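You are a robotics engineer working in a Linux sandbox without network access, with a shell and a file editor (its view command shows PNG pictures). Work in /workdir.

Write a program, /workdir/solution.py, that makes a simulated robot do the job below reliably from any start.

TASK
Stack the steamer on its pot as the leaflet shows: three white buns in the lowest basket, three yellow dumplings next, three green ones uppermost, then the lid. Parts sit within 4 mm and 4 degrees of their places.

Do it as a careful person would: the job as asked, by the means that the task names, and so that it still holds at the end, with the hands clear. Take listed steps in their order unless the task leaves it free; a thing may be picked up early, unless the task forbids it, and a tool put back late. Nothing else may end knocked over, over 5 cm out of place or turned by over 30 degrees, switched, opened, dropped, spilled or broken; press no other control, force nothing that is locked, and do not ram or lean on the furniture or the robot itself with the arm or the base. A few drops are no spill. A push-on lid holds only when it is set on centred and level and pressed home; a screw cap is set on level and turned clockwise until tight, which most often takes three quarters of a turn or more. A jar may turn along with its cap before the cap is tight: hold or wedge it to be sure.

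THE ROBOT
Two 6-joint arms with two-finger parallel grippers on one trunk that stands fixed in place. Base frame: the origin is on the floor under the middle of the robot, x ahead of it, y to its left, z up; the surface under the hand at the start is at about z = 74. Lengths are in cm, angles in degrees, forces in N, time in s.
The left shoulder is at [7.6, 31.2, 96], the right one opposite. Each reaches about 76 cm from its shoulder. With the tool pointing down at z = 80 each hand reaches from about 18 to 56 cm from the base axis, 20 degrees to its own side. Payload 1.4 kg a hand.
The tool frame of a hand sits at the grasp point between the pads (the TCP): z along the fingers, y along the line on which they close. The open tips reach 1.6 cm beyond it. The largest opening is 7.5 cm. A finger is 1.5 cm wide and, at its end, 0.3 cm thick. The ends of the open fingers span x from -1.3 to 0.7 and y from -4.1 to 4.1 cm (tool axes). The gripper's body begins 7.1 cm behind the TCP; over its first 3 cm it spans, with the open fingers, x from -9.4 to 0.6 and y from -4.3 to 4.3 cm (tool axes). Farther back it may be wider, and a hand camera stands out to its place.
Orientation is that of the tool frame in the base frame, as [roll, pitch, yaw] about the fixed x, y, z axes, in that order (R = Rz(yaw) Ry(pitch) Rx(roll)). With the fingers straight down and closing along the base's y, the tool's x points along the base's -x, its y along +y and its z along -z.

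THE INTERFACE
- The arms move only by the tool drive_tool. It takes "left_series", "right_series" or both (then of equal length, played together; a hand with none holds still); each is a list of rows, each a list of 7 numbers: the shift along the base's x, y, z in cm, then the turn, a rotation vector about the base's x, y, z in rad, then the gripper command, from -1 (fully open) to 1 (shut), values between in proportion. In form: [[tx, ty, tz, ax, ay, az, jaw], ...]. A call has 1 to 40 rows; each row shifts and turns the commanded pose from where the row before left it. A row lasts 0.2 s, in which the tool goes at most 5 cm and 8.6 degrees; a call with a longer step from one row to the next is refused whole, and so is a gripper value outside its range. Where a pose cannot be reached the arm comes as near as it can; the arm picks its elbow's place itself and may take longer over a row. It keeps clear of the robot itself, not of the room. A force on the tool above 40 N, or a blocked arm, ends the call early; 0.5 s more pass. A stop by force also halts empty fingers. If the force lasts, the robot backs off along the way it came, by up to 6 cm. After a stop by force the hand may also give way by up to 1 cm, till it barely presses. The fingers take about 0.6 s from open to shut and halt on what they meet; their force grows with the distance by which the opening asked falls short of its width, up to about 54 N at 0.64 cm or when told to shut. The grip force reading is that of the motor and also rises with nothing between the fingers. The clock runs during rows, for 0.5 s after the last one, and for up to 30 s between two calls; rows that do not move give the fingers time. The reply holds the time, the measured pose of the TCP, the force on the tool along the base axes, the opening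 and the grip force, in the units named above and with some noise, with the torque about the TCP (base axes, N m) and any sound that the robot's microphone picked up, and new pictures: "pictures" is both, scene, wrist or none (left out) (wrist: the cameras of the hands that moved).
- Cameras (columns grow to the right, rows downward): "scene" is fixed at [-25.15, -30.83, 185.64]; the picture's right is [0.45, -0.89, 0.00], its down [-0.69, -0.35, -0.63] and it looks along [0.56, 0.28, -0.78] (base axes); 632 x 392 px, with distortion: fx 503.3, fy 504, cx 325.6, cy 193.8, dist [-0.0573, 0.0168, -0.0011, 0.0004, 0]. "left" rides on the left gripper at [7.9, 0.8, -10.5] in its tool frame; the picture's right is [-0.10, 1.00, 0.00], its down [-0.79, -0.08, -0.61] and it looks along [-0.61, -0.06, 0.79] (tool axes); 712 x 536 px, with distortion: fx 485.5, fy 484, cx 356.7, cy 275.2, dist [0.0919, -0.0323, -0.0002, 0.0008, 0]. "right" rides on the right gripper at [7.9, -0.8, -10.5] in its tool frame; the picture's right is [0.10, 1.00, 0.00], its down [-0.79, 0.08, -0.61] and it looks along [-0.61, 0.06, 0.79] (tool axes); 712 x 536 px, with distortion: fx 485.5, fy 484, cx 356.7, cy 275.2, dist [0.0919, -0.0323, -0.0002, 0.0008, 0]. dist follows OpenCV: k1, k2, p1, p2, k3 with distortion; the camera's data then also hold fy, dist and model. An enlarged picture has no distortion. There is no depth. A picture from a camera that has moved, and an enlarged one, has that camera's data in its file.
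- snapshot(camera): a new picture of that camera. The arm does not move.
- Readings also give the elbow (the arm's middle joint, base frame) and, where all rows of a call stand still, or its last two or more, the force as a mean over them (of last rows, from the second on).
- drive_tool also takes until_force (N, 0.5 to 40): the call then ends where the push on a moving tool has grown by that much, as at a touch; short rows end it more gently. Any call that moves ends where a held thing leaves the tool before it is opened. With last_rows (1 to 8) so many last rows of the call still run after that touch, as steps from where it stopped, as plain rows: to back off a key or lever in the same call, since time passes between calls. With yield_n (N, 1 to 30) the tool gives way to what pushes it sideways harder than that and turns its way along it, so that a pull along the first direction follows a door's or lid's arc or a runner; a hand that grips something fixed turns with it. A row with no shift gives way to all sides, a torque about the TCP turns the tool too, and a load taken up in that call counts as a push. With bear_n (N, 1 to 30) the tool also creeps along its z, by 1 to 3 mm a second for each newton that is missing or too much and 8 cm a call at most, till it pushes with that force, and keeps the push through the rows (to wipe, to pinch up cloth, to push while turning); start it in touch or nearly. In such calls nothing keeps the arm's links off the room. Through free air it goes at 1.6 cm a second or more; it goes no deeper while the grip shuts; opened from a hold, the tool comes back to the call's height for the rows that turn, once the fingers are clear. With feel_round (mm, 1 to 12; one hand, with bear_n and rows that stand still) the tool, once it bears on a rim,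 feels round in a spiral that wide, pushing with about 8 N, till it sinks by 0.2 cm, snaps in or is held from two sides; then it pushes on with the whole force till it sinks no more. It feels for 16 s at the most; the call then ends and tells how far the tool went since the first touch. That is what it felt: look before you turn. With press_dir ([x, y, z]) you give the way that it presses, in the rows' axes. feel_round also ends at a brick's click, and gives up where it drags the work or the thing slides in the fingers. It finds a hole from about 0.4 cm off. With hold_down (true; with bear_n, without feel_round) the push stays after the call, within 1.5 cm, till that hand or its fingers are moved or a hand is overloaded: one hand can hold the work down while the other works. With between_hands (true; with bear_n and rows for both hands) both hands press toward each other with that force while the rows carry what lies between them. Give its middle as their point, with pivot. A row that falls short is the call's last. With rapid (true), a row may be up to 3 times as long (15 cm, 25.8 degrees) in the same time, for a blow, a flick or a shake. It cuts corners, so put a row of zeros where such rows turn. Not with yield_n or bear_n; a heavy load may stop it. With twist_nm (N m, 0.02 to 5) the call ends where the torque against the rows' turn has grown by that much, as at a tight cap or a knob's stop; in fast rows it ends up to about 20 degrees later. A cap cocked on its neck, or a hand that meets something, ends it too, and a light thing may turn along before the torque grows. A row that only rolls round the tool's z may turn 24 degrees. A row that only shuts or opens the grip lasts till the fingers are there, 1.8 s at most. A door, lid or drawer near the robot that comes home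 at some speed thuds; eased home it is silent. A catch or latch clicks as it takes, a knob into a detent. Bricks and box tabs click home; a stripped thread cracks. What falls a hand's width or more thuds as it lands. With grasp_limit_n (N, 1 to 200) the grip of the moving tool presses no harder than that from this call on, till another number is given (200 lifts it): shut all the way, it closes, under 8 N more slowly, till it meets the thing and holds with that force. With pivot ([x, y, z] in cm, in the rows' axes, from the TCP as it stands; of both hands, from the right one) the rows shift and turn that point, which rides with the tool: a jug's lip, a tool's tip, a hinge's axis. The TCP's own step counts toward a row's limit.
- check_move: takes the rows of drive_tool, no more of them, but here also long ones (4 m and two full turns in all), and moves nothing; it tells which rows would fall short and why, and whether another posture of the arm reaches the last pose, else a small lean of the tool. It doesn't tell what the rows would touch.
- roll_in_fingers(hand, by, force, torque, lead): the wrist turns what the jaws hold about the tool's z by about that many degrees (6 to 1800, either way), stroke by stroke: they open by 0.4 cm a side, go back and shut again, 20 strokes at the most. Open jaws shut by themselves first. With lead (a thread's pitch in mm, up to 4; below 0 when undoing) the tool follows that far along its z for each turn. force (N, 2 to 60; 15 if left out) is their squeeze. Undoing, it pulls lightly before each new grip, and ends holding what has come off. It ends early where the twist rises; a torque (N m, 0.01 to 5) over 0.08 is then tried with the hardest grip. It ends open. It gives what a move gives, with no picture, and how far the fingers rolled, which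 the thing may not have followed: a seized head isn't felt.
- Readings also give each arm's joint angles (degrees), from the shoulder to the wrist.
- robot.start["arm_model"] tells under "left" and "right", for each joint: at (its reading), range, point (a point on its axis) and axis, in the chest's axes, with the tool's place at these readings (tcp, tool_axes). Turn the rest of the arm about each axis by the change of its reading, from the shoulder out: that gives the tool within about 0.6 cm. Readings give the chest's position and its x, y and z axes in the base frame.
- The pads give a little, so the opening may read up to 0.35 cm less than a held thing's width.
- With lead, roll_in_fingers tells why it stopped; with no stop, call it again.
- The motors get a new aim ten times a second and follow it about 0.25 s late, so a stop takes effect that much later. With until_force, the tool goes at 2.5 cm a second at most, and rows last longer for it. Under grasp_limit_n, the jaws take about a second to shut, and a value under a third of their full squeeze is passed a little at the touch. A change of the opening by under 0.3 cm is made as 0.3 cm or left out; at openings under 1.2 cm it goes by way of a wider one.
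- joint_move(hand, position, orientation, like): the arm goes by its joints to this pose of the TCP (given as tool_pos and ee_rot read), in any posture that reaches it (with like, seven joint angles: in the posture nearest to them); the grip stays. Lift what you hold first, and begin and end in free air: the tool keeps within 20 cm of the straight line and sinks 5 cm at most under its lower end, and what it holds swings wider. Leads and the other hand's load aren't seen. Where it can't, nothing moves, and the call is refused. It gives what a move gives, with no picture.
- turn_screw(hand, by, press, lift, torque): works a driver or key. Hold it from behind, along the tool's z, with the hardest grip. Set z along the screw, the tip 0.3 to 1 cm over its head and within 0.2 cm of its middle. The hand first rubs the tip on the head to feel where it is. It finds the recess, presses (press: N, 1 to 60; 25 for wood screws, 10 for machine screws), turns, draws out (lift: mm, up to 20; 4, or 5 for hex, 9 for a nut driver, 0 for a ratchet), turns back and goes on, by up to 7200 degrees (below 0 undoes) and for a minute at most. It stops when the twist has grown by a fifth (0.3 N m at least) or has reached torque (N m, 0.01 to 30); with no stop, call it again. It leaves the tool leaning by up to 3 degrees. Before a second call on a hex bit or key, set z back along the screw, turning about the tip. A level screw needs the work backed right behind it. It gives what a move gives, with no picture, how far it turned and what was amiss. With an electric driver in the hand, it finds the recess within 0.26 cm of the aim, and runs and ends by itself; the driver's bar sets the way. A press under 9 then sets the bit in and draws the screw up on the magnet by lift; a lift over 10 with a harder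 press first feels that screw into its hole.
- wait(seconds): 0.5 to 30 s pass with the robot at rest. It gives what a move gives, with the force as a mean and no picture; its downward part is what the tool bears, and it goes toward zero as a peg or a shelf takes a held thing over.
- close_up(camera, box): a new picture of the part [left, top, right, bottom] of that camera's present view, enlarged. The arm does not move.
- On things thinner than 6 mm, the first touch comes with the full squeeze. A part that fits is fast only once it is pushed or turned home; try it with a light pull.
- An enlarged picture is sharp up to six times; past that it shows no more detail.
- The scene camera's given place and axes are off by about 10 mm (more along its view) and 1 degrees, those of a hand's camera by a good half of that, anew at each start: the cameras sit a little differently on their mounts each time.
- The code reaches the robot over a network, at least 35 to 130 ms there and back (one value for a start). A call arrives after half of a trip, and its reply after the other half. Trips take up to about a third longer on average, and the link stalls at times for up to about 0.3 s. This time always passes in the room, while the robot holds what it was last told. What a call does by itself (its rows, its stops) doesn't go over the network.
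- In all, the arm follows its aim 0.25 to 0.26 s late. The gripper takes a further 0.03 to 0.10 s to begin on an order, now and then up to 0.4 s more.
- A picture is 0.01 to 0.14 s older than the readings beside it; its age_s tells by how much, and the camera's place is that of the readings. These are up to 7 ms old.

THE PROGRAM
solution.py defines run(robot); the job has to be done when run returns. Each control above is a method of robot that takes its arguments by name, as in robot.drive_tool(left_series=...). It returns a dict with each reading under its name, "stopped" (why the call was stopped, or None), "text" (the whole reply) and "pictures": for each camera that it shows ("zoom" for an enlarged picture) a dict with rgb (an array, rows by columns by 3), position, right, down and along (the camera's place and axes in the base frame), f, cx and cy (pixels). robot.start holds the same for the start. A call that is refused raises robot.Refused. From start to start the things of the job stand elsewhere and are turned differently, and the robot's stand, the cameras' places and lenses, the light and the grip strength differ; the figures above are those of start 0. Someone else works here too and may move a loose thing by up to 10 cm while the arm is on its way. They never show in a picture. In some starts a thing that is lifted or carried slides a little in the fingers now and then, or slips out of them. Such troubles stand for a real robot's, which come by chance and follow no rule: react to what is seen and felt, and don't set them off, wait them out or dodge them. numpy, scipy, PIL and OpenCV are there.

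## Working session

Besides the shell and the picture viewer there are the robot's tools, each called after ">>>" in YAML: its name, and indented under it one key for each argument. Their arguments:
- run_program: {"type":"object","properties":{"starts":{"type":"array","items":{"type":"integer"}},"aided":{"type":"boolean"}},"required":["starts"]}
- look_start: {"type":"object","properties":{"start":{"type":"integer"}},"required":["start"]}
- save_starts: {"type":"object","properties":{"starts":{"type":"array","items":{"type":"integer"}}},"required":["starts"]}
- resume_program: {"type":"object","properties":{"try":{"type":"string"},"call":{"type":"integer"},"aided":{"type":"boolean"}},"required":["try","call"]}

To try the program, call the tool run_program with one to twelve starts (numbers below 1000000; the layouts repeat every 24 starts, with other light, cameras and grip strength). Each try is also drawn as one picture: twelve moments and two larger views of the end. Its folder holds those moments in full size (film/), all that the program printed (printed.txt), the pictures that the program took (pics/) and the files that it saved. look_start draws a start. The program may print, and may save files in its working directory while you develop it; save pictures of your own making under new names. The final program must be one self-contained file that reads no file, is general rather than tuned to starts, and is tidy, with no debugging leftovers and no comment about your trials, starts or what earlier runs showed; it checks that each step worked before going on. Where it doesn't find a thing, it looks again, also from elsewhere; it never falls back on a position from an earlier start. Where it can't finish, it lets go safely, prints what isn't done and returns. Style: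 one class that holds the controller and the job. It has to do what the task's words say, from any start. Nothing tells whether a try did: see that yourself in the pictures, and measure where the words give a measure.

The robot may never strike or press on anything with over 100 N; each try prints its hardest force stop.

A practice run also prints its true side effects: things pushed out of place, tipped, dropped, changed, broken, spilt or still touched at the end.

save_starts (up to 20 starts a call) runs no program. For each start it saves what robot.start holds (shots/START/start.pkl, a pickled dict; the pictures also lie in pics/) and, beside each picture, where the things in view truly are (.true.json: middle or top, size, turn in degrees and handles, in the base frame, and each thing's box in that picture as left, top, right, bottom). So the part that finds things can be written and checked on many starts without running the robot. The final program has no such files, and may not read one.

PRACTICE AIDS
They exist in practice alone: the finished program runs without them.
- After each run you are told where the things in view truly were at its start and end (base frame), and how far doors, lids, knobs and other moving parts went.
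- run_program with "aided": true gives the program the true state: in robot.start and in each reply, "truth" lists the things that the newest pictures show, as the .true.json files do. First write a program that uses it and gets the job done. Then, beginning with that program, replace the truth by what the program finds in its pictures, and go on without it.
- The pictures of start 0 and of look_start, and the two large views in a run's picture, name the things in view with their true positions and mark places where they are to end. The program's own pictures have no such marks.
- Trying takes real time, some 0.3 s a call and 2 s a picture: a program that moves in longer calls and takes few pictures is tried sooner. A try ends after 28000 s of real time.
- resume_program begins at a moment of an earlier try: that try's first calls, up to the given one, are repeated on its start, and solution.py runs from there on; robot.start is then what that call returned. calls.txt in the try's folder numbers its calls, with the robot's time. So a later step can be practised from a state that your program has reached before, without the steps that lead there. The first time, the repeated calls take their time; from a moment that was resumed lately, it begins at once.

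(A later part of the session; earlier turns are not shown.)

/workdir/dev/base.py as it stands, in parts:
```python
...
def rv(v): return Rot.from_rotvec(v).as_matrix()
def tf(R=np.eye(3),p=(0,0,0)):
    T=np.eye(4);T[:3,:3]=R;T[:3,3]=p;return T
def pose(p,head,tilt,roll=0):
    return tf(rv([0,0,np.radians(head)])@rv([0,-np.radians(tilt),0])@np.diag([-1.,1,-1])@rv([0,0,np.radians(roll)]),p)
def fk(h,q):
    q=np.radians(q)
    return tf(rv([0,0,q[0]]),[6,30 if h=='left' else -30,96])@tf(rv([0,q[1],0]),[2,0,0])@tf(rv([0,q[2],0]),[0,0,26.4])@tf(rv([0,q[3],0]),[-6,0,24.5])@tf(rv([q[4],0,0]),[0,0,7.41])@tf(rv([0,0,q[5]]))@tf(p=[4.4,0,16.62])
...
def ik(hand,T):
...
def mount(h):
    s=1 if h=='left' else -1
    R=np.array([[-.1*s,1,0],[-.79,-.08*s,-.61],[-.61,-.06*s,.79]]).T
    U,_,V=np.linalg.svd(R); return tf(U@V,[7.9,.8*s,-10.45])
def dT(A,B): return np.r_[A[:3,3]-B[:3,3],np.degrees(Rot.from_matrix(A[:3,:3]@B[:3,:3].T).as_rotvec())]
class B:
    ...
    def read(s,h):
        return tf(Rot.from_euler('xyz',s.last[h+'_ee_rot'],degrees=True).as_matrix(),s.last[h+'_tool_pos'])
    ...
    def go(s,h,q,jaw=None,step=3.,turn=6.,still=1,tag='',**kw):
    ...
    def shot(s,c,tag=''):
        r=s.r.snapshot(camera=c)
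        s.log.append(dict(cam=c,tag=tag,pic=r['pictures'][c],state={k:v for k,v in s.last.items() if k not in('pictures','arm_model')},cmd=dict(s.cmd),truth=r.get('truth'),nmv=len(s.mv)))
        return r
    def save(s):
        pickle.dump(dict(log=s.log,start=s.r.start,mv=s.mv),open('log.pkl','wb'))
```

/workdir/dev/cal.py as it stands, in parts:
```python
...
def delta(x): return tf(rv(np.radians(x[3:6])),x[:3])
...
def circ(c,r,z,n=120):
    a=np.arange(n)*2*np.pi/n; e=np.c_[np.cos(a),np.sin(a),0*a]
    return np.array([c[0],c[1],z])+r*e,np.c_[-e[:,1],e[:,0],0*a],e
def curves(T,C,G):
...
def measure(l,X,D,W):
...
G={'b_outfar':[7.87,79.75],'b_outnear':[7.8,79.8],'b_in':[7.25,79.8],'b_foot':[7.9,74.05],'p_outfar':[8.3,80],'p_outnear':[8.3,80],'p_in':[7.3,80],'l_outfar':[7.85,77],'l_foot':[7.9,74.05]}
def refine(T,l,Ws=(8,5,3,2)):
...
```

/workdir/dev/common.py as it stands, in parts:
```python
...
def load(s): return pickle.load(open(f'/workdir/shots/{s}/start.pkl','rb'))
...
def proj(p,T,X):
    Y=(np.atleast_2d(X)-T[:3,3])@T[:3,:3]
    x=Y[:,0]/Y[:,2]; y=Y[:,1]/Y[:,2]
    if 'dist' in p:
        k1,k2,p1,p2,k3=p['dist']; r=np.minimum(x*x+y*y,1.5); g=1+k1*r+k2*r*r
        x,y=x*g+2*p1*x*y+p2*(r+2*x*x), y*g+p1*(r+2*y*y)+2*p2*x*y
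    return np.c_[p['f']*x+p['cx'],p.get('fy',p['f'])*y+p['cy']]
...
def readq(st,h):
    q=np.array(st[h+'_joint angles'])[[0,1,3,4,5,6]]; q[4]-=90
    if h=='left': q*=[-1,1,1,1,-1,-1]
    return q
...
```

View /workdir/dev/t.png

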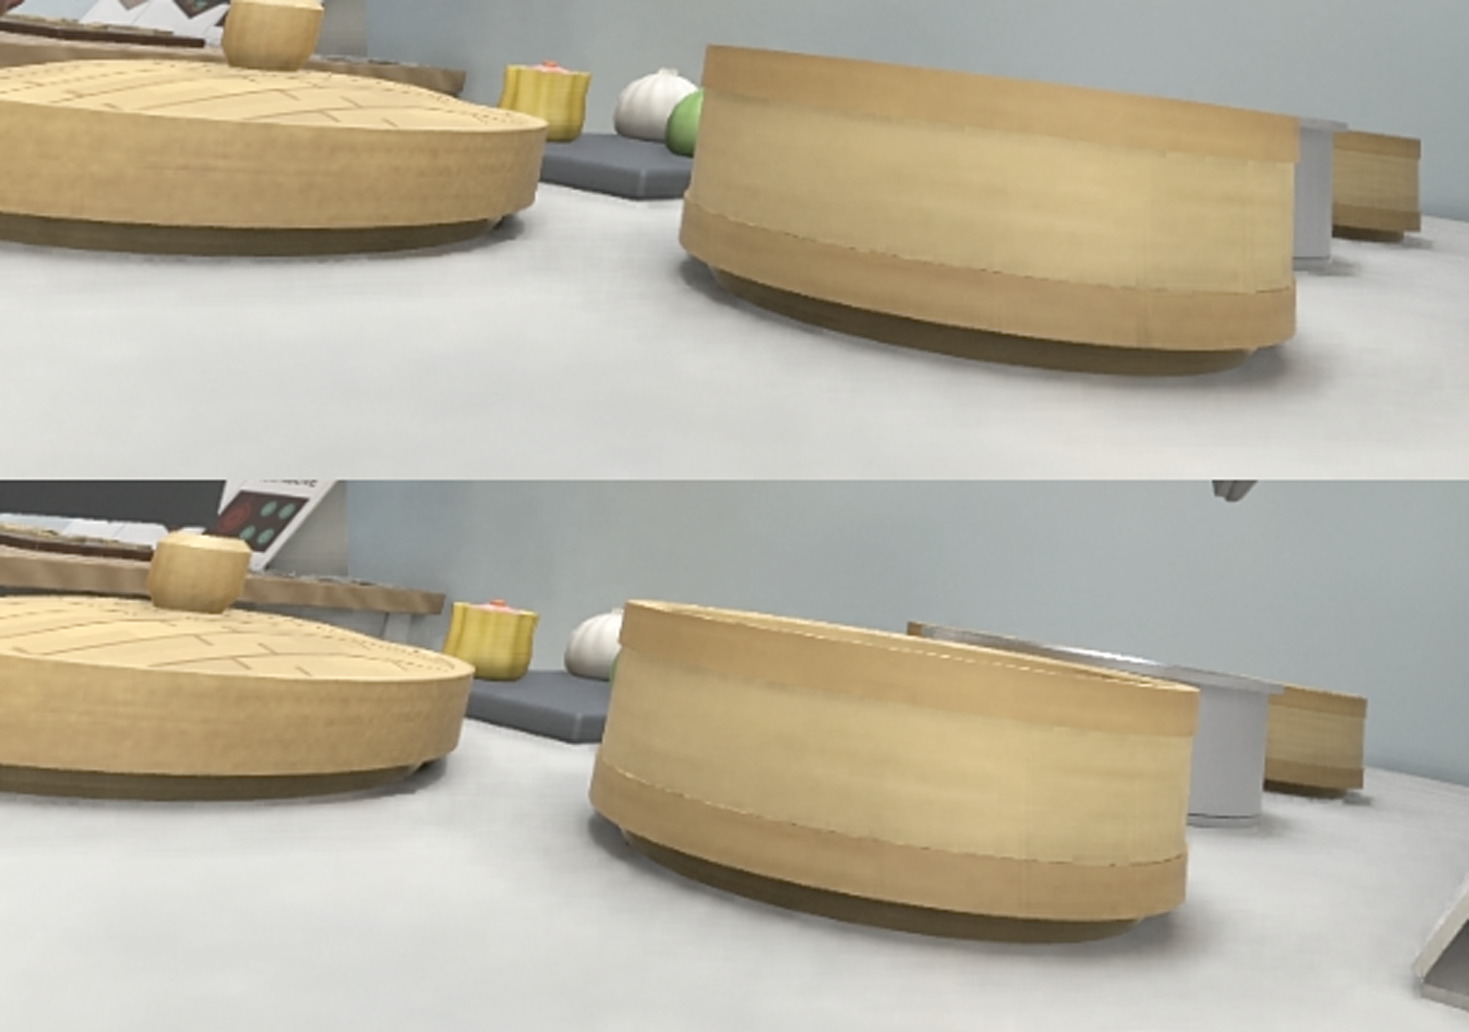

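```bash
cd /workdir/dev; cat > cal2.py <<'E'
from cal import *
import cal, tile
out=pickle.load(open('cal.pkl','rb'))
G.clear(); G.update({'b_outfar':[7.9,79.8],'b_outnear':[7.9,79.8],'b_infar':[7.15,79.65],'b_innear':[7.3,79.8],'b_foot':[7.9,74.8],'p_outfar':[8.3,80],'p_outnear':[8.3,80],'p_infar':[7.2,79.9],'p_innear':[7.3,80],'l_outfar':[7.9,77],'l_outnear':[7.9,77],'l_foot':[7.9,74.8]})
for it in range(4):
    for run,(mv,T,L) in out.items():
        for l in L: refine(T,l,(4,3,2) if it==0 else (3,2))
    # re-estimate geometry
    for nm in G:
        S=[(l,c,i,U,N) for _,_,L in out.values() for l in L if l['n']>200 for n2,c,i,U,N in l['M'] if n2==nm]
        f=lambda g:np.concatenate([((proj(l['pic'],l['C'],circ(c,*g)[0][i])-U)*N).sum(1) for l,c,i,U,N in S])
        s=least_squares(f,G[nm],loss='cauchy',f_scale=.4)
        if it==3 or it==0: print(nm,s.x.round(3).tolist(),len(s.fun),np.median(abs(s.fun)).round(2),np.percentile(abs(s.fun),80).round(2))
        if nm not in('b_outfar','b_foot'): G[nm]=list(s.x)
    print()
for _,_,L in out.values():
    for l in L: l.pop('f',None)
pickle.dump(out,open('cal2.pkl','wb'))
E
time python3 cal2.py
cat > cal3.py <<'E'
from cal import *
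out=pickle.load(open('cal2.pkl','rb'))
def exq(l):
    q=base.ik(l['cam'],l['read']); return l['q'] if q is None else q
for run,(mv,T,L) in out.items():
    for h in ('left','right'):
        S=[l for l in L if l['cam']==h and l['n']>230]
        for l in S: l['qx']=exq(l)
        def cam(l,x): return fk(h,l['qx']+x[:6])@base.mount(h)@delta(x[6:])
        def res(x): return np.r_[np.concatenate([dT(cam(l,x),l['C'])*[1,1,1,.5,.5,.5] for l in S])/.15,x[:6]/3,x[6:9]/1,x[9:]/2]
        s=least_squares(res,np.zeros(12)); R=np.array([dT(cam(l,s.x),l['C']) for l in S])
        print(run,h,len(S),s.x,'rms',R.std(0))
        # per picture joint residuals
        D=[]
        for l in S:
            r=least_squares(lambda d:dT(cam(l,s.x+np.r_[d,np.zeros(6)]),l['C']),np.zeros(6)).x
            D.append(r); l['dq']=r
        D=np.array(D); E=np.array([l['qx']-l['cmd'][h] for l in S])
        print('   joint res sd',D.std(0),'corr with lag',np.array([np.corrcoef(D[:,j],np.sign(E[:,j]))[0,1] for j in range(6)]))
        if run=='005_start3':
            for l in S: print('     ',l['qx'].round(0),l['dq'],(l['qx']-l['cmd'][h]).round(1))
E
python3 cal3.py
```

```text
b_outfar [7.92, 79.781] 8393 0.28 0.75
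b_outnear [7.894, 79.77] 11145 0.22 0.42
b_infar [7.196, 79.669] 10563 0.26 0.61
b_innear [7.294, 79.794] 9840 0.24 0.52
b_foot [7.916, 74.781] 5738 0.28 0.57
p_outfar [8.281, 80.005] 6895 0.24 0.55
p_outnear [8.305, 80.011] 3871 0.46 1.02
p_infar [7.314, 79.848] 5909 0.22 0.45
p_innear [7.314, 79.996] 3672 0.39 1.0
l_outfar [7.922, 76.96] 367 0.47 1.02
l_outnear [7.93, 77.043] 347 0.17 0.41
l_foot [7.917, 74.818] 178 0.14 0.42



b_outfar [7.947, 79.81] 7226 0.27 0.64
b_outnear [7.901, 79.753] 11464 0.13 0.31
b_infar [7.241, 79.691] 13570 0.15 0.32
b_innear [7.304, 79.784] 10010 0.21 0.46
b_foot [7.934, 74.775] 5663 0.22 0.44
p_outfar [8.266, 80.01] 7365 0.14 0.37
p_outnear [8.284, 80.016] 4616 0.28 0.55
p_infar [7.339, 79.833] 6776 0.13 0.31
p_innear [7.386, 79.971] 4747 0.24 0.42
l_outfar [8.046, 76.774] 434 0.46 1.06
l_outnear [7.976, 77.107] 385 0.12 0.25
l_foot [7.974, 74.897] 199 0.07 0.23

005_start3 left 24 [-0.68 -1.21  2.44 -3.97 -1.06 -1.29  0.29 -0.11 -1.31 -0.55  0.8  -0.46] rms [0.13 0.29 0.21 0.32 0.26 0.17]
   joint res sd [0.54 0.53 0.86 0.61 0.55 0.52] corr with lag [-0.22  0.03  0.58  0.33 -0.35 -0.08]
      [-18.   3.  98.  60.  21.  47.] [-0.89 -0.15 -0.41  0.02 -0.75 -0.93] [ 0.3  1.  -1.2 -0.8 -1.  -0.9]
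      [-35.  38.  61.  80. -17.  -3.] [ 0.16 -0.51  1.61 -0.91  0.18 -0.25] [ 0.2 -0.7  0.6 -0.4  1.   1. ]
      [12.  8. 77. 71. 15. 31.] [ 1.28  0.39 -0.63  0.53  1.18  1.02] [-0.3  0.7 -1.1  1.1 -1.2 -1. ]
      [-44.  11.  85.  50. -14.  -1.] [-1.26  1.9  -2.82  1.83 -1.53 -0.9 ] [-0.2 -1.  -0.5  0.7  0.9  1. ]
      [-44.  24.  82.  59. -15. -47.] [-0.28  0.25  0.15 -0.11 -0.22 -0.43] [-0.  -1.   0.9 -0.6  0.5  1. ]
      [-21.  23.  70.  71.  -7.  -6.] [ 0.13 -0.14  0.3   0.    0.21  0.03] [-0.3  1.1  1.4 -1.1 -0.9 -0.9]
      [-37.  28.  62.  73. -13. -38.] [-0.18 -0.53  1.08 -0.38 -0.01 -0.15] [-0.  -1.   1.2 -0.7  0.8  1. ]
      [-30.  25.  71.  73. -13. -19.] [-0.15 -0.23  0.41  0.03  0.17 -0.22] [-0.3  1.3 -0.9 -0.6 -0.1 -1. ]
      [-44.  27.  72.  71. -13. -47.] [-0.45  0.03  0.79 -0.61 -0.5  -0.67] [-0.1 -0.6 -0.9  1.4 -0.4  0.9]
      [-30.  10.  87.  59.  -9. -19.] [-0.25  0.03 -0.59  0.74 -0.03 -0.04] [-0.2  1.1 -1.3  1.1 -0.6 -1. ]
      [-17.   9.  88.  58.  -4.  -8.] [ 0.38  0.04 -0.46  0.45  0.37  0.36] [-0.2  1.3 -1.   0.8 -0.8 -1. ]
      [-31.   9.  95.  53. -16.  -9.] [ 0.14 -0.07 -0.43  0.62  0.12  0.12] [ 0.  -0.3 -1.   0.8  0.7  0.8]
      [14. 22. 95. 43. 39. 61.] [ 0.12 -0.31  0.26 -0.42  0.37 -0.05] [-0.1 -1.4  0.   0.7 -1.3 -1.2]
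      [-11. -16. 129.  41.   8. 103.] [-1.06 -0.81  0.02  0.12 -0.73 -1.19] [ 0.1  1.  -1.4 -0.2  0.7 -1.3]
      [  7.   8. 101.  42.  28.  42.] [ 0.11 -0.18 -0.4   0.38  0.24  0.12] [-0.2 -0.9  1.3  0.6 -0.8  0.9]
      [-17.   8.  97.  66.   5.  22.] [-0.41 -0.45  0.73 -0.59  0.02 -0.5 ] [ 0.1 -0.9  1.2 -0.8  0.8  1. ]
      [-32.  17.  82.  67.  -8. -32.] [ 0.07 -0.57  0.58  0.    0.27  0.  ] [ 0.1 -1.1  1.5 -0.9  0.7  1. ]
      [-45.   5. 125.  16. -24. -92.] [ 0.02  0.64 -0.22 -0.66 -0.43  0.4 ] [ 0.2  1.3 -1.1  1.3  0.7  1.1]
      [-32.  24.  80.  58. -34. -64.] [ 0.32 -0.37  0.97 -0.86  0.14  0.22] [-0.2 -0.9  0.6 -0.4  1.1 -1. ]
      [ 21.  -5. 116.  50.  37. -15.] [ 0.93 -0.08 -0.22  0.42  1.21  0.82] [-0.5  1.  -1.2  0.7 -1.5 -1.1]
      [-38.  34.  75.  46. -25. -43.] [ 0.09  0.06  0.44 -0.45 -0.05  0.3 ] [-0.2 -1.4  1.2  0.3  0.9  0.9]
      [-25.  20. 100.  32.  -8. -43.] [ 0.16  0.16  0.09 -0.42  0.07  0.41] [-0.1  1.4 -1.3  1.2 -0.6  1. ]
      [-8. 11. 95. 63.  5. 22.] [-0.22 -0.56  0.71 -0.34 -0.01 -0.39] [-0.3  1.2  0.9 -0.5 -0.6 -0.8]
      [-29.  27.  73.  63. -14. -58.] [ 0.31 -0.53  1.15 -0.69  0.17  0.07] [ 0.1 -1.4  1.4  0.5  0.6  1.1]
005_start3 right 24 [ 0.32 -0.   -0.    0.9   1.45  0.84 -0.29 -0.3   0.09  0.11 -0.42  0.47] rms [0.14 0.12 0.13 0.16 0.16 0.16]
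   joint res sd [0.22 0.42 0.56 0.4  0.21 0.22] corr with lag [ 0.44  0.31 -0.07  0.05  0.66  0.08]
      [ 13.  21.  96.  27. -18. -22.] [ 0.02  0.18 -0.25  0.15  0.24  0.31] [-0.2 -1.4  1.7  0.7  0.7  0.6]
      [ 27.  14.  88.  53. -22. -29.] [-0.48  0.37 -0.36  0.34 -0.03 -0.41] [ 0.2  1.5  0.7 -0.8  1.2  1. ]
      [38. 18. 93. 43.  7. 16.] [-0.18 -0.48  0.16  0.15 -0.23 -0.03] [-0.1 -1.  -0.8  1.1 -0.7 -0.6]
      [32.  7. 90. 55. -1. 48.] [ 0.21  0.07 -0.19  0.04  0.17 -0.02] [ 0.3  1.   1.6 -1.2  0.6 -0.5]
      [41. 21. 75. 67. 13. 39.] [ 0.21 -0.05 -0.13  0.04  0.24  0.44] [-0.3 -1.   1.6 -1.1 -1.   0.7]
      [ 36.  21.  89.  46.   1. -58.] [-0.19  0.17 -0.15  0.04 -0.11 -0.44] [ 0.5  1.4 -0.8  0.8  0.7  0.9]
      [ 16.  32.  54.  74.  -8. -25.] [ 0.32 -0.7   0.5  -0.03  0.42  0.16] [ 0.3 -1.2  1.1 -0.7  1.  -0.6]
      [27. 23. 79. 70. -7. -2.] [-0.26  0.06  0.04 -0.31  0.   -0.26] [-0.1  1.8 -0.8  0.9 -0.5 -0.6]
      [  9.  38.  58.  69. -20. -52.] [ 0.16 -0.5   0.82 -0.5   0.29  0.15] [-0.1 -1.3  1.5  0.5  1.   0.5]
      [ 29.  29.  51.  73. -12.  17.] [-0.19  0.89 -1.3   0.59 -0.13 -0.15] [-0.1  2.   0.2 -0.5 -0.5 -0.8]
      [26. 19. 71. 63. -4. -7.] [ 0.16  0.37 -0.28 -0.04 -0.18  0.04] [ 0.3  1.6 -0.8  0.9 -0.4  0.7]
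      [ 16.  23.  92.  42. -29.  -7.] [-0.11 -0.15 -0.27  0.65 -0.04 -0.22] [ 0.1 -1.  -0.3  0.7  0.9  0.3]
      [ 35.   1. 129.   9.   6.   7.] [-0.43 -0.1   0.29 -0.34 -0.44 -0.3 ] [-0.4  1.5 -1.2  1.3 -0.8 -0.4]
      [ 48.   3. 110.  45.  38. -16.] [-0.36 -0.5   0.73 -0.96 -0.31 -0.46] [-0.2 -0.8  1.2 -1.  -1.1  0.7]
      [44. 22. 93. 41. 12. 22.] [ 0.21 -0.49  0.11  0.39 -0.09 -0.02] [ 0.5 -0.7  0.9  1.3  0.7 -0.5]
      [ 34.  13. 113.  15. -20.  57.] [ 0.14  0.29 -0.55  0.42  0.23 -0.14] [ 0.2  1.6 -1.   1.1  0.7 -0.8]
      [ 25.  17.  82.  52. -12. -19.] [ 0.1   0.08 -0.2   0.13 -0.17 -0.07] [ 0.3 -1.2  1.3 -1.  -0.6  0.9]
      [ 21.  22. 104.  11. -15. -80.] [ 0.13  0.49 -0.51  0.16  0.09  0.09] [ 0.4 -1.1 -1.1  1.4  0.9  0.7]
      [27. 20. 98. 30. -6. -8.] [-0.16 -0.31  0.33  0.1  -0.07  0.05] [-0.1  1.5  1.4 -1.1 -0.5 -0.7]
      [43. 17. 77. 51. 16. 41.] [-0.09  0.12 -0.1  -0.03 -0.14 -0.11] [-0.3  1.6  0.8 -0.8 -0.9 -0.6]
      [ 27.  45.  47.  65.  -6. -15.] [ 0.17  0.75 -1.36  0.69  0.12  0.06] [ 0.  -1.6  1.7 -1.   0.6  0.8]
      [ 32.  31.  68.  45.  12. -55.] [-0.12  0.51 -0.26 -0.05 -0.19  0.1 ] [-0.2  1.5 -0.6  1.  -0.6  0.7]
      [47. 27. 73. 51.  8. 12.] [-0.06 -0.05  0.04  0.13  0.15  0.07] [-0.2  2.1 -1.5 -0.6  0.6 -0.8]
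      [ 28.  23.  78.  52.   4. -47.] [ 0.23 -0.56  1.2  -0.84  0.24  0.01] [ 0.2  1.7 -1.2 -0.9  0.6  1. ]
005_start9 left 24 [ 0.08  0.42 -0.58  0.82 -0.36 -0.69 -0.03 -0.07 -0.38 -0.09  0.09 -0.3 ] rms [0.09 0.15 0.1  0.19 0.11 0.18]
   joint res sd [0.25 0.25 0.28 0.24 0.28 0.29] corr with lag [ 0.39 -0.07 -0.04 -0.12  0.14  0.01]
005_start9 right 24 [-0.34 -0.37  0.81 -0.38 -1.24 -2.54  0.23 -0.44  0.17 -0.62  0.8  -1.05] rms [0.1  0.1  0.13 0.16 0.17 0.17]
   joint res sd [0.19 0.3  0.45 0.42 0.18 0.18] corr with lag [0.7  0.56 0.1  0.39 0.68 0.48]
005_start14 left 24 [-0.46 -0.45  0.93 -1.6  -0.74 -0.15  0.22  0.18  0.19 -0.36  0.23 -0.14] rms [0.1  0.21 0.17 0.28 0.21 0.25]
   joint res sd [0.38 0.41 0.54 0.4  0.48 0.47] corr with lag [-0.3  -0.14  0.38  0.24 -0.25 -0.07]
005_start14 right 23 [-0.01  0.37 -0.08  1.21  0.45 -1.11  0.47  0.58  0.74 -0.89  0.72 -0.61] rms [0.1  0.12 0.16 0.17 0.17 0.16]
   joint res sd [0.22 0.32 0.6  0.5  0.19 0.18] corr with lag [0.46 0.27 0.06 0.19 0.49 0.2 ]
real	0m31.675s
user	0m34.081s
sys	0m0.844s
```

```bash
cd /workdir/dev; cat > cal4.py <<'E'
from cal import *
out=pickle.load(open('cal2.pkl','rb'))
G.clear(); G.update({'b_outfar':[7.91,79.8],'b_outnear':[7.9,79.78],'b_infar':[7.2,79.68],'b_innear':[7.3,79.8],'b_foot':[7.91,74.79],'p_outfar':[8.28,80],'p_outnear':[8.3,80],'p_infar':[7.31,79.85],'p_innear':[7.35,80],'l_outfar':[7.9,77],'l_outnear':[7.9,77],'l_foot':[7.9,74.8]})
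def frames(h,q):
    q=np.radians(q)
    Ts=[tf(rv([0,0,q[0]]),[6,30 if h=='left' else -30,96]),tf(rv([0,q[1],0]),[2,0,0]),tf(rv([0,q[2],0]),[0,0,26.4]),tf(rv([0,q[3],0]),[-6,0,24.5]),tf(rv([q[4],0,0]),[0,0,7.41]),tf(rv([0,0,q[5]]))]
    F=[Ts[0]]
    for t in Ts[1:]: F.append(F[-1]@t)
    return F
def grav(h,q):
    F=frames(h,q); ax=[2,1,1,1,0,2]
    ms=[(1,[0,0,13],1.2),(2,[-5,0,12],1.0),(3,[0,0,5],.45),(4,[0,0,1],.4),(5,[0,0,7],.7)]
    tau=np.zeros(6)
    for j in range(6):
        for k,c,m in ms:
            if k>=j: tau[j]+=np.cross((F[k]@np.r_[c,1])[:3]-F[j][:3,3],[0,0,-9.81*m])@F[j][:3,ax[j]]/100
    return tau
def exq(l):
    q=base.ik(l['cam'],l['read']); return l['q'] if q is None else q
for run,(mv,T,L) in out.items():
    for h in ('left','right'):
        S=[l for l in L if l['cam']==h and l['n']>200]
        for l in S:
            l['qx']=exq(l); l['tau']=grav(h,l['qx']); l['lag']=np.clip((l['qx']-l['cmd'][h])/[.15,.5,.5,.5,.4,.4],-1,1)
            l['X']=np.vstack([circ(c,*G[nm])[0][i] for nm,c,i,_,_ in l['M']])[::2];l['U']=np.vstack([m[3] for m in l['M']])[::2];l['N']=np.vstack([m[4] for m in l['M']])[::2]
        def pic(l,k):
            p=dict(l['pic']);p['f']*=1+k[0]/100;p['fy']*=1+k[0]/100+k[1]/100;p['cx']+=k[2];p['cy']+=k[3];p['dist']=np.array(p['dist'])+[k[4]/100,0,0,0,0];return p
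        # intrinsics with free poses
        k=np.zeros(5)
        for it in range(3):
            H=np.diag(1/np.array([3,1,10,10,5.])**2);g=H@k;tot=[]
            for l in S:
                f=lambda x:((proj(pic(l,k+x[6:]),l['C']@delta(x),l['X'])-l['U'])*l['N']).sum(1)
                s=least_squares(lambda x:f(np.r_[x,np.zeros(5)]),np.zeros(6),loss='cauchy',f_scale=.4);l['C']=l['C']@delta(s.x)
                r=f(np.zeros(11));J=np.array([(f(np.eye(11)[i]*1e-3)-r)/1e-3 for i in range(11)]).T;w=1/(1+(r/.4)**2)/1.**2
                A=J.T@(J*w[:,None]);b=J.T@(w*r);l['A']=A[:6,:6]
                H+=A[6:,6:]-A[6:,:6]@np.linalg.solve(A[:6,:6],A[:6,6:]);g+=b[6:]-A[6:,:6]@np.linalg.solve(A[:6,:6],b[:6]);tot.append(np.median(abs(r)))
            if it<2:k=k-np.linalg.solve(H,g)
        print(run,h,'intr',k,'sd',np.sqrt(np.diag(np.linalg.inv(H))),np.mean(tot).round(3))
        def cam(l,x): return tf(rv(np.radians([x[24],x[25],0])),[0,0,0])@fk(h,l['qx']+x[:6]+x[12:18]*l['lag']+x[18:24]*l['tau'])@base.mount(h)@delta(x[6:12])
        for name,sb,sg in (('plain',1e-4,1e-4),('play',.5,1e-4),('play+sag',.5,.3)):
            sd=np.r_[[3]*6,[1]*3,[2]*3,[sb]*6,[sg]*6,[1e-4]*2]
            def res(z):
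                x=z*sd
                return np.r_[np.concatenate([dT(cam(l,x),l['C'])*[1,1,1,.6,.6,.6] for l in S])/.1,z]
            x=least_squares(res,np.zeros(26),loss='soft_l1',f_scale=1.5).x*sd; R=np.array([dT(cam(l,x),l['C']) for l in S])
            print('   ',name,'rms',R.std(0),'| off',x[:6],'mount',x[6:12],'play',x[12:18],'sag',x[19:23])
E
time python3 cal4.py
```

```text
005_start3 left intr [ 0.15  0.48 -1.64 -3.24 -0.13] sd [0.2  0.19 0.34 1.22 0.16] 0.222
    plain rms [0.14 0.3  0.23 0.32 0.23 0.19] | off [-0.64 -1.13  1.96 -3.52 -0.99 -1.29] mount [ 0.22 -0.37 -1.27 -0.32  0.72 -0.44] play [ 0. -0.  0.  0. -0.  0.] sag [ 0. -0.  0. -0.]
    play rms [0.14 0.3  0.22 0.33 0.23 0.18] | off [-0.64 -1.14  1.99 -3.58 -1.01 -1.29] mount [ 0.22 -0.36 -1.28 -0.27  0.72 -0.44] play [ 0.04 -0.01  0.07  0.05 -0.06  0.03] sag [ 0. -0.  0. -0.]
    play+sag rms [0.14 0.32 0.17 0.32 0.19 0.18] | off [-0.69 -2.36  3.32 -3.71 -1.1  -1.34] mount [ 0.25 -0.39 -1.23 -0.29  0.64 -0.55] play [ 0.03  0.06  0.01 -0.02  0.    0.03] sag [ 0.15 -0.26  0.64 -0.43]
005_start3 right intr [ 0.43  0.07 -0.35 -2.31  0.77] sd [0.17 0.16 0.46 1.13 0.22] 0.22
    plain rms [0.15 0.11 0.12 0.19 0.19 0.17] | off [ 0.28 -0.18  0.09  0.96  1.37  0.8 ] mount [-0.34 -0.35  0.01  0.4  -0.41  0.5 ] play [ 0.  0. -0.  0.  0.  0.] sag [0. 0. 0. 0.]
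    play rms [0.14 0.11 0.12 0.12 0.18 0.12] | off [ 0.29 -0.08  0.    0.98  1.35  0.8 ] mount [-0.34 -0.33 -0.02  0.35 -0.43  0.5 ] play [0.11 0.08 0.   0.02 0.14 0.05] sag [0. 0. 0. 0.]
    play+sag rms [0.15 0.11 0.11 0.08 0.13 0.12] | off [ 0.29 -0.84 -0.55  0.82  1.33  0.8 ] mount [-0.34 -0.38  0.03  0.36 -0.45  0.48] play [0.11 0.09 0.02 0.03 0.13 0.05] sag [0.08 0.09 0.4  0.3 ]
005_start9 left intr [ 0.16  0.47 -1.   -3.25  0.42] sd [0.2  0.13 0.32 1.04 0.18] 0.212
    plain rms [0.14 0.18 0.09 0.24 0.15 0.2 ] | off [ 0.08  0.52 -1.04  1.26 -0.34 -0.71] mount [-0.09 -0.3  -0.39  0.1   0.05 -0.28] play [ 0.  0. -0.  0.  0. -0.] sag [-0.  0.  0.  0.]
    play rms [0.15 0.17 0.08 0.21 0.13 0.19] | off [ 0.1   0.55 -1.08  1.29 -0.34 -0.71] mount [-0.09 -0.31 -0.39  0.06  0.05 -0.27] play [ 0.08  0.   -0.07  0.04  0.09 -0.02] sag [-0.  0.  0.  0.]
    play+sag rms [0.14 0.18 0.08 0.2  0.12 0.19] | off [ 0.1   0.49 -1.31  1.14 -0.36 -0.71] mount [-0.09 -0.32 -0.38  0.07  0.05 -0.27] play [ 0.09  0.   -0.07 -0.02  0.08 -0.01] sag [0.01 0.04 0.4  0.03]
005_start9 right intr [ 0.47  0.02  0.28 -0.84  0.44] sd [0.12 0.14 0.39 0.93 0.19] 0.22
    plain rms [0.11 0.09 0.12 0.17 0.19 0.17] | off [-0.36 -0.52  0.89 -0.33 -1.28 -2.65] mount [ 0.22 -0.48  0.05 -0.5   0.78 -0.98] play [0. 0. 0. 0. 0. 0.] sag [0. 0. 0. 0.]
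    play rms [0.1  0.07 0.11 0.09 0.17 0.1 ] | off [-0.39 -0.32  0.68 -0.29 -1.32 -2.65] mount [ 0.25 -0.47 -0.03 -0.54  0.78 -1.01] play [0.15 0.11 0.04 0.06 0.14 0.12] sag [0. 0. 0. 0.]
    play+sag rms [0.1  0.07 0.11 0.06 0.13 0.1 ] | off [-0.39 -0.92  0.22 -0.39 -1.35 -2.66] mount [ 0.25 -0.5   0.01 -0.52  0.75 -1.03] play [0.14 0.12 0.04 0.06 0.13 0.11] sag [0.06 0.08 0.24 0.19]
005_start14 left intr [ 0.04  0.52 -1.   -2.9   0.06] sd [0.19 0.13 0.3  1.1  0.17] 0.241
    plain rms [0.13 0.23 0.18 0.29 0.2  0.26] | off [-0.4  -0.25  0.25 -1.01 -0.68 -0.1 ] mount [ 0.19 -0.11  0.24 -0.23  0.15 -0.15] play [ 0. -0.  0.  0. -0. -0.] sag [ 0. -0.  0. -0.]
    play rms [0.13 0.24 0.18 0.3  0.2  0.21] | off [-0.41 -0.25  0.26 -1.03 -0.67 -0.09] mount [ 0.2  -0.11  0.23 -0.22  0.16 -0.14] play [ 0.08 -0.02  0.01  0.04 -0.01 -0.06] sag [ 0. -0.  0. -0.]
    play+sag rms [0.13 0.24 0.15 0.31 0.2  0.21] | off [-0.45 -1.    0.97 -1.04 -0.73 -0.12] mount [ 0.21 -0.14  0.27 -0.23  0.12 -0.2 ] play [ 0.08  0.02 -0.04 -0.01  0.01 -0.06] sag [ 0.09 -0.14  0.34 -0.13]
005_start14 right intr [ 0.33  0.06 -0.29 -2.    0.28] sd [0.16 0.16 0.47 1.11 0.24] 0.241
    plain rms [0.12 0.11 0.18 0.19 0.23 0.16] | off [-0.02  0.26 -0.09  1.35  0.39 -1.14] mount [ 0.43  0.54  0.72 -0.66  0.69 -0.58] play [ 0.  0. -0.  0.  0.  0.] sag [-0.  0.  0.  0.]
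    play rms [0.11 0.08 0.17 0.13 0.23 0.14] | off [ 0.01  0.43 -0.21  1.35  0.41 -1.13] mount [ 0.43  0.57  0.65 -0.73  0.71 -0.58] play [0.13 0.12 0.02 0.05 0.12 0.08] sag [0. 0. 0. 0.]
    play+sag rms [0.11 0.09 0.18 0.11 0.18 0.13] | off [ 0.01  0.09 -0.8   1.19  0.39 -1.14] mount [ 0.43  0.54  0.68 -0.71  0.69 -0.59] play [0.13 0.12 0.04 0.04 0.12 0.08] sag [0.03 0.1  0.34 0.07]
real	0m19.342s
user	0m19.337s
sys	0m0.192s
```

```bash
cd /workdir/dev; cat > cal5.py <<'E'
exec(open('cal4.py').read().split('for run,')[0])
def fkx(h,q,g):
    q=np.radians(q)
    return delta(g[:6])@tf(rv([0,0,q[0]]),[6,30 if h=='left' else -30,96])@tf(rv([0,q[1],0]),[2,0,0])@tf(rv([0,q[2],0]),[0,0,26.4+g[6]])@tf(rv([0,q[3],0]),[-6,0,24.5+g[7]])@tf(rv([q[4],0,0]),[0,0,7.41+g[8]])@tf(rv([0,0,q[5]]))@tf(p=[4.4,0,16.62])
RES={}
for run,(mv,T,L) in out.items():
    for h in ('left','right'):
        S=[l for l in L if l['cam']==h and l['n']>150]
        for l in S:
            l['qx']=exq(l); l['tau']=grav(h,l['qx']); l['lag']=np.clip((l['qx']-l['cmd'][h])/[.15,.5,.5,.5,.4,.4],-1,1)
        def cam(l,x): return fkx(h,l['qx']+x[:6]+x[12:18]*l['lag']+x[18:24]*l['tau'],x[24:])@base.mount(h)@delta(x[6:12])
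        for name,sbase,slink in (('play+sag',1e-4,1e-4),('base',1,1e-4),('link',1e-4,.5)):
            sd=np.r_[[3]*6,[1]*3,[2]*3,[.3]*6,[.3]*6,[sbase]*6,[slink]*3]
            x=np.zeros(33)
            for l in S: l['Ck']=l['C']
            def res(z):
                x=z*sd
                return np.r_[np.concatenate([dT(cam(l,x),l['C'])*[1,1,1,.6,.6,.6] for l in S])/.1,z]
            z=least_squares(res,np.zeros(33),loss='soft_l1',f_scale=1.).x
            for W in (4,2.5):
                for l in S:
                    l['C']=cam(l,z*sd);M=[]
                    for nm,c,idx in curves(T,l['C'],G):
                        if not len(idx): continue
                        X,D,e=circ(c,*G[nm]); ok,U,N=measure(l,X[idx],D[idx],W)
                        M.append((X[idx][ok],U[ok],N[ok]))
                    l['X'],l['U'],l['N']=[np.vstack([m[k] for m in M])[::3] for k in range(3)]
                def res2(z):
                    return np.r_[np.concatenate([((proj(l['pic'],cam(l,z*sd),l['X'])-l['U'])*l['N']).sum(1) for l in S]),z*.5]
                s=least_squares(res2,z,loss='cauchy',f_scale=.7,max_nfev=12);z=s.x
            x=z*sd
            for l in S: l['C']=cam(l,x); refine(T,l,(3,2))
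            R=np.array([dT(cam(l,x),l['C']) for l in S]); RES[run,h,name]=R
            print(run,h,name,'px',np.median(abs(s.fun)).round(3),'rms',R.std(0),'| off',x[:6],'play',x[12:18],'sag',x[19:23],x[24:30] if sbase>.1 else x[30:] if slink>.1 else '')
            for l in S: l['C']=l['Ck']
print(np.hstack([RES[r,'left','play+sag'] for r in out]))
E
time python3 cal5.py
```

```text
005_start3 left play+sag px 0.543 rms [0.14 0.35 0.2  0.34 0.23 0.22] | off [-0.21 -1.53  3.15 -3.28 -0.61 -1.07] play [ 0.06  0.01  0.   -0.01  0.02  0.09] sag [ 0.08 -0.26 -0.27 -0.98] 
005_start3 left base px 0.4 rms [0.15 0.17 0.12 0.13 0.13 0.22] | off [ 0.38  0.96  0.5  -3.68 -0.62 -0.88] play [ 0.12  0.02  0.02 -0.    0.05  0.03] sag [0.03 0.02 0.3  0.53] [ 0.86 -0.34  0.42 -0.16 -1.37 -0.35]
005_start3 left link px 0.514 rms [0.13 0.31 0.2  0.33 0.2  0.19] | off [-0.27 -0.71  1.91 -3.45 -0.64 -1.07] play [ 0.06  0.02  0.   -0.01  0.03  0.06] sag [ 0.05 -0.12 -0.35 -1.43] [-0.17 -0.3   0.14]
005_start3 right play+sag px 0.438 rms [0.2  0.13 0.27 0.14 0.24 0.12] | off [ 0.4  -0.07 -1.04  1.08  1.62  0.9 ] play [ 0.15  0.06  0.02  0.02  0.09 -0.01] sag [0.03 0.11 0.26 0.34] 
005_start3 right base px 0.391 rms [0.18 0.16 0.14 0.11 0.12 0.15] | off [ 0.35 -0.89 -0.09  1.09  1.57  1.17] play [ 0.16  0.07  0.03  0.02  0.09 -0.03] sag [0.06 0.06 0.27 0.89] [ 0.78 -0.03 -0.22  0.11 -0.23  0.37]
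005_start3 right link px 0.414 rms [0.21 0.13 0.29 0.15 0.24 0.13] | off [ 0.38 -0.45 -0.99  1.36  1.59  0.89] play [ 0.14  0.07  0.02  0.01  0.08 -0.03] sag [0.04 0.1  0.17 0.75] [-0.12  0.18 -0.23]
005_start9 left play+sag px 0.447 rms [0.12 0.17 0.11 0.2  0.11 0.17] | off [-0.02  0.32 -1.11  0.57 -0.39 -0.69] play [ 0.12  0.05 -0.01 -0.05  0.05  0.03] sag [ 0.02  0.09  0.37 -0.22] 
005_start9 left base px 0.415 rms [0.13 0.18 0.11 0.18 0.12 0.19] | off [ 0.25 -0.02 -0.21  0.62 -0.29 -0.89] play [ 0.08  0.08  0.02 -0.01  0.05 -0.  ] sag [0.05 0.03 0.36 0.77] [ 0.99  0.1  -0.2   0.06 -0.55 -0.32]
005_start9 left link px 0.441 rms [0.12 0.17 0.11 0.2  0.11 0.18] | off [-0.01  0.3  -1.08  0.63 -0.38 -0.69] play [ 0.12  0.05 -0.01 -0.05  0.05  0.02] sag [ 0.03  0.09  0.34 -0.02] [ 0.04  0.04 -0.1 ]
005_start9 right play+sag px 0.457 rms [0.13 0.08 0.11 0.06 0.13 0.1 ] | off [-0.48 -0.6   0.2  -0.44 -1.48 -2.74] play [0.17 0.09 0.02 0.03 0.11 0.08] sag [0.04 0.06 0.27 0.4 ] 
005_start9 right base px 0.375 rms [0.13 0.08 0.09 0.05 0.13 0.1 ] | off [-0.56 -0.69  1.19 -0.78 -1.58 -2.47] play [0.18 0.08 0.03 0.03 0.11 0.06] sag [ 0.06 -0.02  0.47  1.29] [ 1.07 -0.23  0.05 -0.03 -0.61  0.28]
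005_start9 right link px 0.45 rms [0.14 0.08 0.12 0.06 0.13 0.11] | off [-0.48 -1.17  0.71 -0.35 -1.48 -2.74] play [0.17 0.09 0.02 0.02 0.11 0.07] sag [0.07 0.03 0.28 0.59] [0.17 0.11 0.06]
005_start14 left play+sag px 0.435 rms [0.11 0.23 0.19 0.29 0.17 0.18] | off [-0.14 -0.5   1.3  -1.39 -0.34  0.12] play [0.13 0.03 0.02 0.01 0.02 0.05] sag [ 0.05 -0.14 -0.12 -0.61] 
005_start14 left base px 0.388 rms [0.16 0.19 0.13 0.15 0.16 0.22] | off [ 0.45  0.91  0.31 -1.84 -0.27  0.15] play [0.17 0.05 0.03 0.02 0.06 0.05] sag [ 0.03 -0.01  0.37  0.9 ] [ 1.21 -0.16  0.16  0.02 -1.26 -0.35]
005_start14 left link px 0.422 rms [0.1  0.22 0.2  0.29 0.17 0.17] | off [-0.16  0.12  0.57 -1.46 -0.35  0.07] play [0.13 0.04 0.02 0.01 0.03 0.05] sag [ 0.02 -0.07 -0.26 -0.95] [-0.24 -0.12 -0.07]
005_start14 right play+sag px 0.536 rms [0.15 0.14 0.21 0.14 0.22 0.13] | off [-0.18  0.49 -1.23  1.13  0.12 -1.12] play [0.13 0.07 0.01 0.01 0.05 0.04] sag [0.01 0.16 0.32 0.08] 
005_start14 right base px 0.434 rms [0.13 0.07 0.11 0.08 0.15 0.09] | off [-0.1   0.16  0.62  0.94 -0.08 -0.77] play [0.15 0.07 0.03 0.02 0.08 0.02] sag [0.07 0.03 0.45 1.59] [ 3.09  0.15 -0.32  0.18 -1.55  0.29]
005_start14 right link px 0.536 rms [0.15 0.14 0.24 0.12 0.25 0.12] | off [-0.2  -0.78  0.06  1.34  0.09 -1.15] play [0.11 0.08 0.01 0.   0.03 0.03] sag [0.07 0.04 0.37 0.5 ] [0.24 0.25 0.09]
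[[-0.21  0.39 -0.3  -0.61 -0.05  0.17  0.21  0.11 -0.09 -0.25  0.25 -0.11  0.1   0.46 -0.33 -0.81  0.11 -0.26]
 [ 0.04  0.24  0.27  0.21  0.31 -0.48 -0.12 -0.05 -0.08  0.01 -0.11 -0.06  0.08  0.16  0.03  0.05  0.21 -0.17]
 [-0.22 -0.52 -0.09  0.3  -0.28  0.05 -0.16 -0.04  0.11  0.17 -0.01  0.13 -0.14 -0.19  0.1   0.22 -0.07  0.02]
 [ 0.09  1.1  -0.38 -1.12 -0.29 -0.59  0.16  0.46  0.   -0.55  0.11 -0.23  0.13  0.87 -0.06 -0.95  0.03 -0.5 ]
 [ 0.15  0.21  0.18  0.06  0.15 -0.29 -0.01  0.16  0.08 -0.19  0.04 -0.27  0.05  0.38  0.39 -0.18  0.34 -0.51]
 [-0.09  0.03 -0.12  0.06 -0.18 -0.05 -0.12 -0.14 -0.13  0.16 -0.24  0.12 -0.    0.01 -0.09  0.04 -0.11 -0.07]
 [ 0.2   0.06 -0.02  0.19  0.05 -0.12 -0.02  0.29 -0.01 -0.19 -0.07 -0.19  0.25  0.1   0.25  0.04  0.39 -0.12]
 [ 0.07  0.14 -0.04  0.15 -0.   -0.03 -0.03 -0.01 -0.16  0.13 -0.13  0.12  0.05  0.06 -0.03  0.14 -0.04 -0.05]
 [ 0.2   0.35  0.38 -0.05  0.44 -0.48 -0.14  0.14  0.06 -0.34 -0.01 -0.45  0.09  0.45  0.46 -0.29  0.46 -0.49]
 [ 0.04  0.27 -0.22 -0.22 -0.24 -0.01  0.04 -0.15 -0.2   0.02 -0.18  0.1   0.04  0.07 -0.09 -0.13 -0.05  0.07]
 [-0.15 -0.27 -0.22  0.08 -0.32  0.18 -0.09 -0.11 -0.01  0.08 -0.02  0.06 -0.09 -0.08 -0.03  0.05 -0.08  0.12]
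 [ 0.04 -0.05 -0.28  0.01 -0.27 -0.02  0.06 -0.23 -0.09  0.11 -0.12  0.25 -0.    0.03 -0.11  0.01 -0.14 -0.04]
 [-0.1   0.13 -0.26 -0.37  0.15 -0.01  0.    0.04  0.08  0.03  0.04 -0.16  0.06  0.32 -0.23 -0.37  0.17 -0.08]
 [ 0.3   0.61 -0.08 -0.36  0.15 -0.32 -0.32 -0.32  0.24  0.4  -0.11  0.28 -0.1   0.21 -0.09 -0.21 -0.12  0.01]
 [-0.14  0.05 -0.3  -0.17 -0.34  0.    0.04 -0.05  0.02  0.02  0.1   0.09 -0.08  0.12 -0.16 -0.17 -0.13 -0.02]
 [-0.05  0.3   0.08 -0.17  0.1  -0.01 -0.03 -0.22 -0.24 -0.15 -0.14 -0.04 -0.03  0.31 -0.17 -0.43 -0.04 -0.13]
 [ 0.21 -0.1  -0.12  0.25 -0.06 -0.05  0.02 -0.24 -0.13  0.19 -0.07  0.24  0.1   0.05  0.01  0.03  0.08 -0.14]
 [ 0.04 -0.08  0.35 -0.07  0.43  0.07 -0.24 -0.09  0.08 -0.06 -0.03 -0.06 -0.17  0.01  0.34 -0.12  0.3  -0.06]
 [ 0.09 -0.22 -0.03  0.45  0.26  0.02 -0.16  0.04  0.02  0.13 -0.02 -0.1  -0.06 -0.01  0.1   0.22  0.2  -0.14]
 [-0.04 -0.54  0.06  0.44 -0.02  0.28 -0.17 -0.05  0.02  0.08 -0.09  0.09 -0.11 -0.19  0.16  0.21  0.08  0.12]
 [ 0.17 -0.13 -0.01  0.15  0.14  0.11 -0.06  0.07  0.01 -0.13 -0.07 -0.05  0.02  0.03  0.09 -0.    0.17 -0.16]
 [ 0.07 -0.23  0.08  0.1   0.15  0.25 -0.09  0.14 -0.07 -0.23 -0.11 -0.1  -0.13  0.06  0.17 -0.09  0.16 -0.11]
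 [ 0.05  0.2  -0.01 -0.23  0.05 -0.1   0.13  0.1  -0.01 -0.13  0.08 -0.17  0.22  0.36 -0.03 -0.35  0.15 -0.34]
 [ 0.11 -0.2   0.05  0.32  0.17 -0.24 -0.09  0.03 -0.11 -0.07 -0.19 -0.05 -0.03  0.04  0.1   0.1   0.1  -0.26]]
real	1m17.308s
user	1m43.089s
sys	0m0.711s
```

```bash
cd /workdir/dev; cat > e5.py <<'E'
exec(open('cal4.py').read().split('for run,')[0])
for run,(mv,T,L) in out.items():
  for h in ('left','right'):
    M=[m for m in mv if m['h']==h and not m['tag']]
    Q=np.array([m['q'] for m in M]);D=Q-np.array([m['q0'] for m in M]);E=np.array([readq(m['state'],h) for m in M])-Q
    TAU=np.array([grav(h,q) for q in Q])
    s=''
    for j in range(6):
        k=abs(D[:,j])>4; sg=np.sign(D[k,j])
        A=np.c_[-sg,np.ones(k.sum())]
        if j in(1,2): A=np.c_[A,-sg*(TAU[k,j]-TAU[k,j].mean()),TAU[k,j]-TAU[k,j].mean()]
        x=np.linalg.lstsq(A,E[k,j],rcond=None)[0]; s+=f' J{j+1} {x} ±{np.std(A@x-E[k,j]):.2f}'
    print(run[4:],h,s)
print(TAU.mean(0),TAU.std(0))
E
python3 e5.py; cd ..
cat dev/base.py - > solution.py <<'E'
def run(robot):
    b=B(robot)
    b.go('right',pose([33,-28,100],0,10))
    def zoom(c,X,half):
        p=b.log[-1]['pic']; d=np.array(X)-p['position']; u=p['f']*(d@p['right'])/(d@p['along'])+p['cx']; v=p['f']*(d@p['down'])/(d@p['along'])+p['cy']
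        r=robot.close_up(camera=c,box=[int(max(0,u-half)),int(max(0,v-half*.75)),int(min(712,u+half)),int(min(536,v+half*.75))]); b.log.append(dict(cam='zoom',pic=r['pictures']['zoom'])); b.log.append(b.log[-2])
    b.go('left',pose([56,10,103],-45,40)); r=b.shot('left','leaflet')
    for box in ([255,240,345,308],[350,235,440,303],[255,145,345,213],[445,145,535,213],[345,145,435,213],[160,145,250,213]):
        r=robot.close_up(camera='left',box=box); b.log.append(dict(cam='zoom',pic=r['pictures']['zoom']))
    b.go('left',pose([40,22,106],-90,55))
    for T,j in ((pose([38,-8,100],0,0),-1),(pose([38,-8,100],90,0),-1),(pose([38,-8,100],90,0),.7)):
        b.go('right',T,jaw=j,still=4); b.shot('left'); zoom('left',T[:3,3]+[0,0,4],130); zoom('left',T[:3,3]+[0,0,1],60)
    b.go('right',pose([33,-28,100],0,10),jaw=-1)
    # side views of the food
    b.go('left',pose([40,24,92],-45,52)); b.go('left',pose([40,22,82],-45,58)); b.shot('left')
    b.go('left',pose([36,16,82],-45,58)); b.shot('left')
    b.go('left',pose([36,16,95],-45,58))
    # dither test
    h='left'; q=ik(h,pose([58,8,96],-20,46))
    w=np.array([.35,1.5,1.3,1.1,.9,1.])
    for k in range(6):
        b.go(h,q+np.random.default_rng(k).choice([-1,1],6)*[3,4,4,5,5,5]); b.go(h,q,tag='plain')
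        seq=[q]+[q+w*a for a in ([1.4,1.4,-1.25,-1.25,1.1,1.1,-1,-1,.9,.9,-.8,-.8,.7,.7,-.5,-.5] if k<3 else [2,-2,1.8,-1.8,1.6,-1.6,1.4,-1.4,1.2,-1.2,1,-1,.8,-.8])]+[q,q]
        D=[dT(fk(h,y),fk(h,x)) for x,y in zip(seq,seq[1:])]
        r=robot.drive_tool(left_series=[[*map(float,d[:3]),*map(float,np.radians(d[3:])),-1] for d in D]); b.last={**b.last,**r}
        print('dither',b.q(h)-q,dT(b.read(h),fk(h,q))[:3],r['clock'],'SHORT' if 'short' in r['text'] else '')
    b.save()
E
```

```text
start3 left  J1 [ 0.13 -0.11] ±0.14 J2 [1.13 0.11 0.05 0.02] ±0.20 J3 [ 1.03 -0.01  0.12 -0.07] ±0.26 J4 [0.86 0.19] ±0.29 J5 [ 0.89 -0.08] ±0.22 J6 [ 1.02 -0.05] ±0.15
start3 right  J1 [0.21 0.04] ±0.18 J2 [1.31 0.35 0.18 0.02] ±0.23 J3 [1.05 0.14 0.45 0.23] ±0.38 J4 [0.94 0.08] ±0.22 J5 [0.74 0.03] ±0.19 J6 [0.72 0.07] ±0.16
start9 left  J1 [ 0.23 -0.04] ±0.23 J2 [1.24 0.17 0.09 0.03] ±0.28 J3 [ 0.9   0.05 -0.26  0.37] ±0.48 J4 [0.84 0.07] ±0.32 J5 [ 0.94 -0.07] ±0.19 J6 [ 1.   -0.07] ±0.23
start9 right  J1 [0.44 0.03] ±0.21 J2 [1.3  0.11 0.03 0.04] ±0.30 J3 [ 0.89  0.24 -0.39  0.07] ±0.45 J4 [ 0.91 -0.01] ±0.29 J5 [0.91 0.02] ±0.21 J6 [ 0.86 -0.02] ±0.22
start14 left  J1 [ 0.34 -0.02] ±0.17 J2 [ 0.93  0.21  0.18 -0.12] ±0.22 J3 [ 1.07  0.15  0.92 -0.46] ±0.50 J4 [0.99 0.09] ±0.44 J5 [ 0.82 -0.01] ±0.17 J6 [ 0.76 -0.  ] ±0.17
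start14 right  J1 [ 0.26 -0.05] ±0.18 J2 [1.32 0.13 0.16 0.06] ±0.18 J3 [1.09 0.21 0.59 0.14] ±0.41 J4 [0.84 0.15] ±0.37 J5 [ 0.87 -0.  ] ±0.21 J6 [ 0.86 -0.07] ±0.13
[ 0.    8.26  5.64  0.67  0.02 -0.  ] [0.   1.47 0.21 0.22 0.12 0.  ]
```

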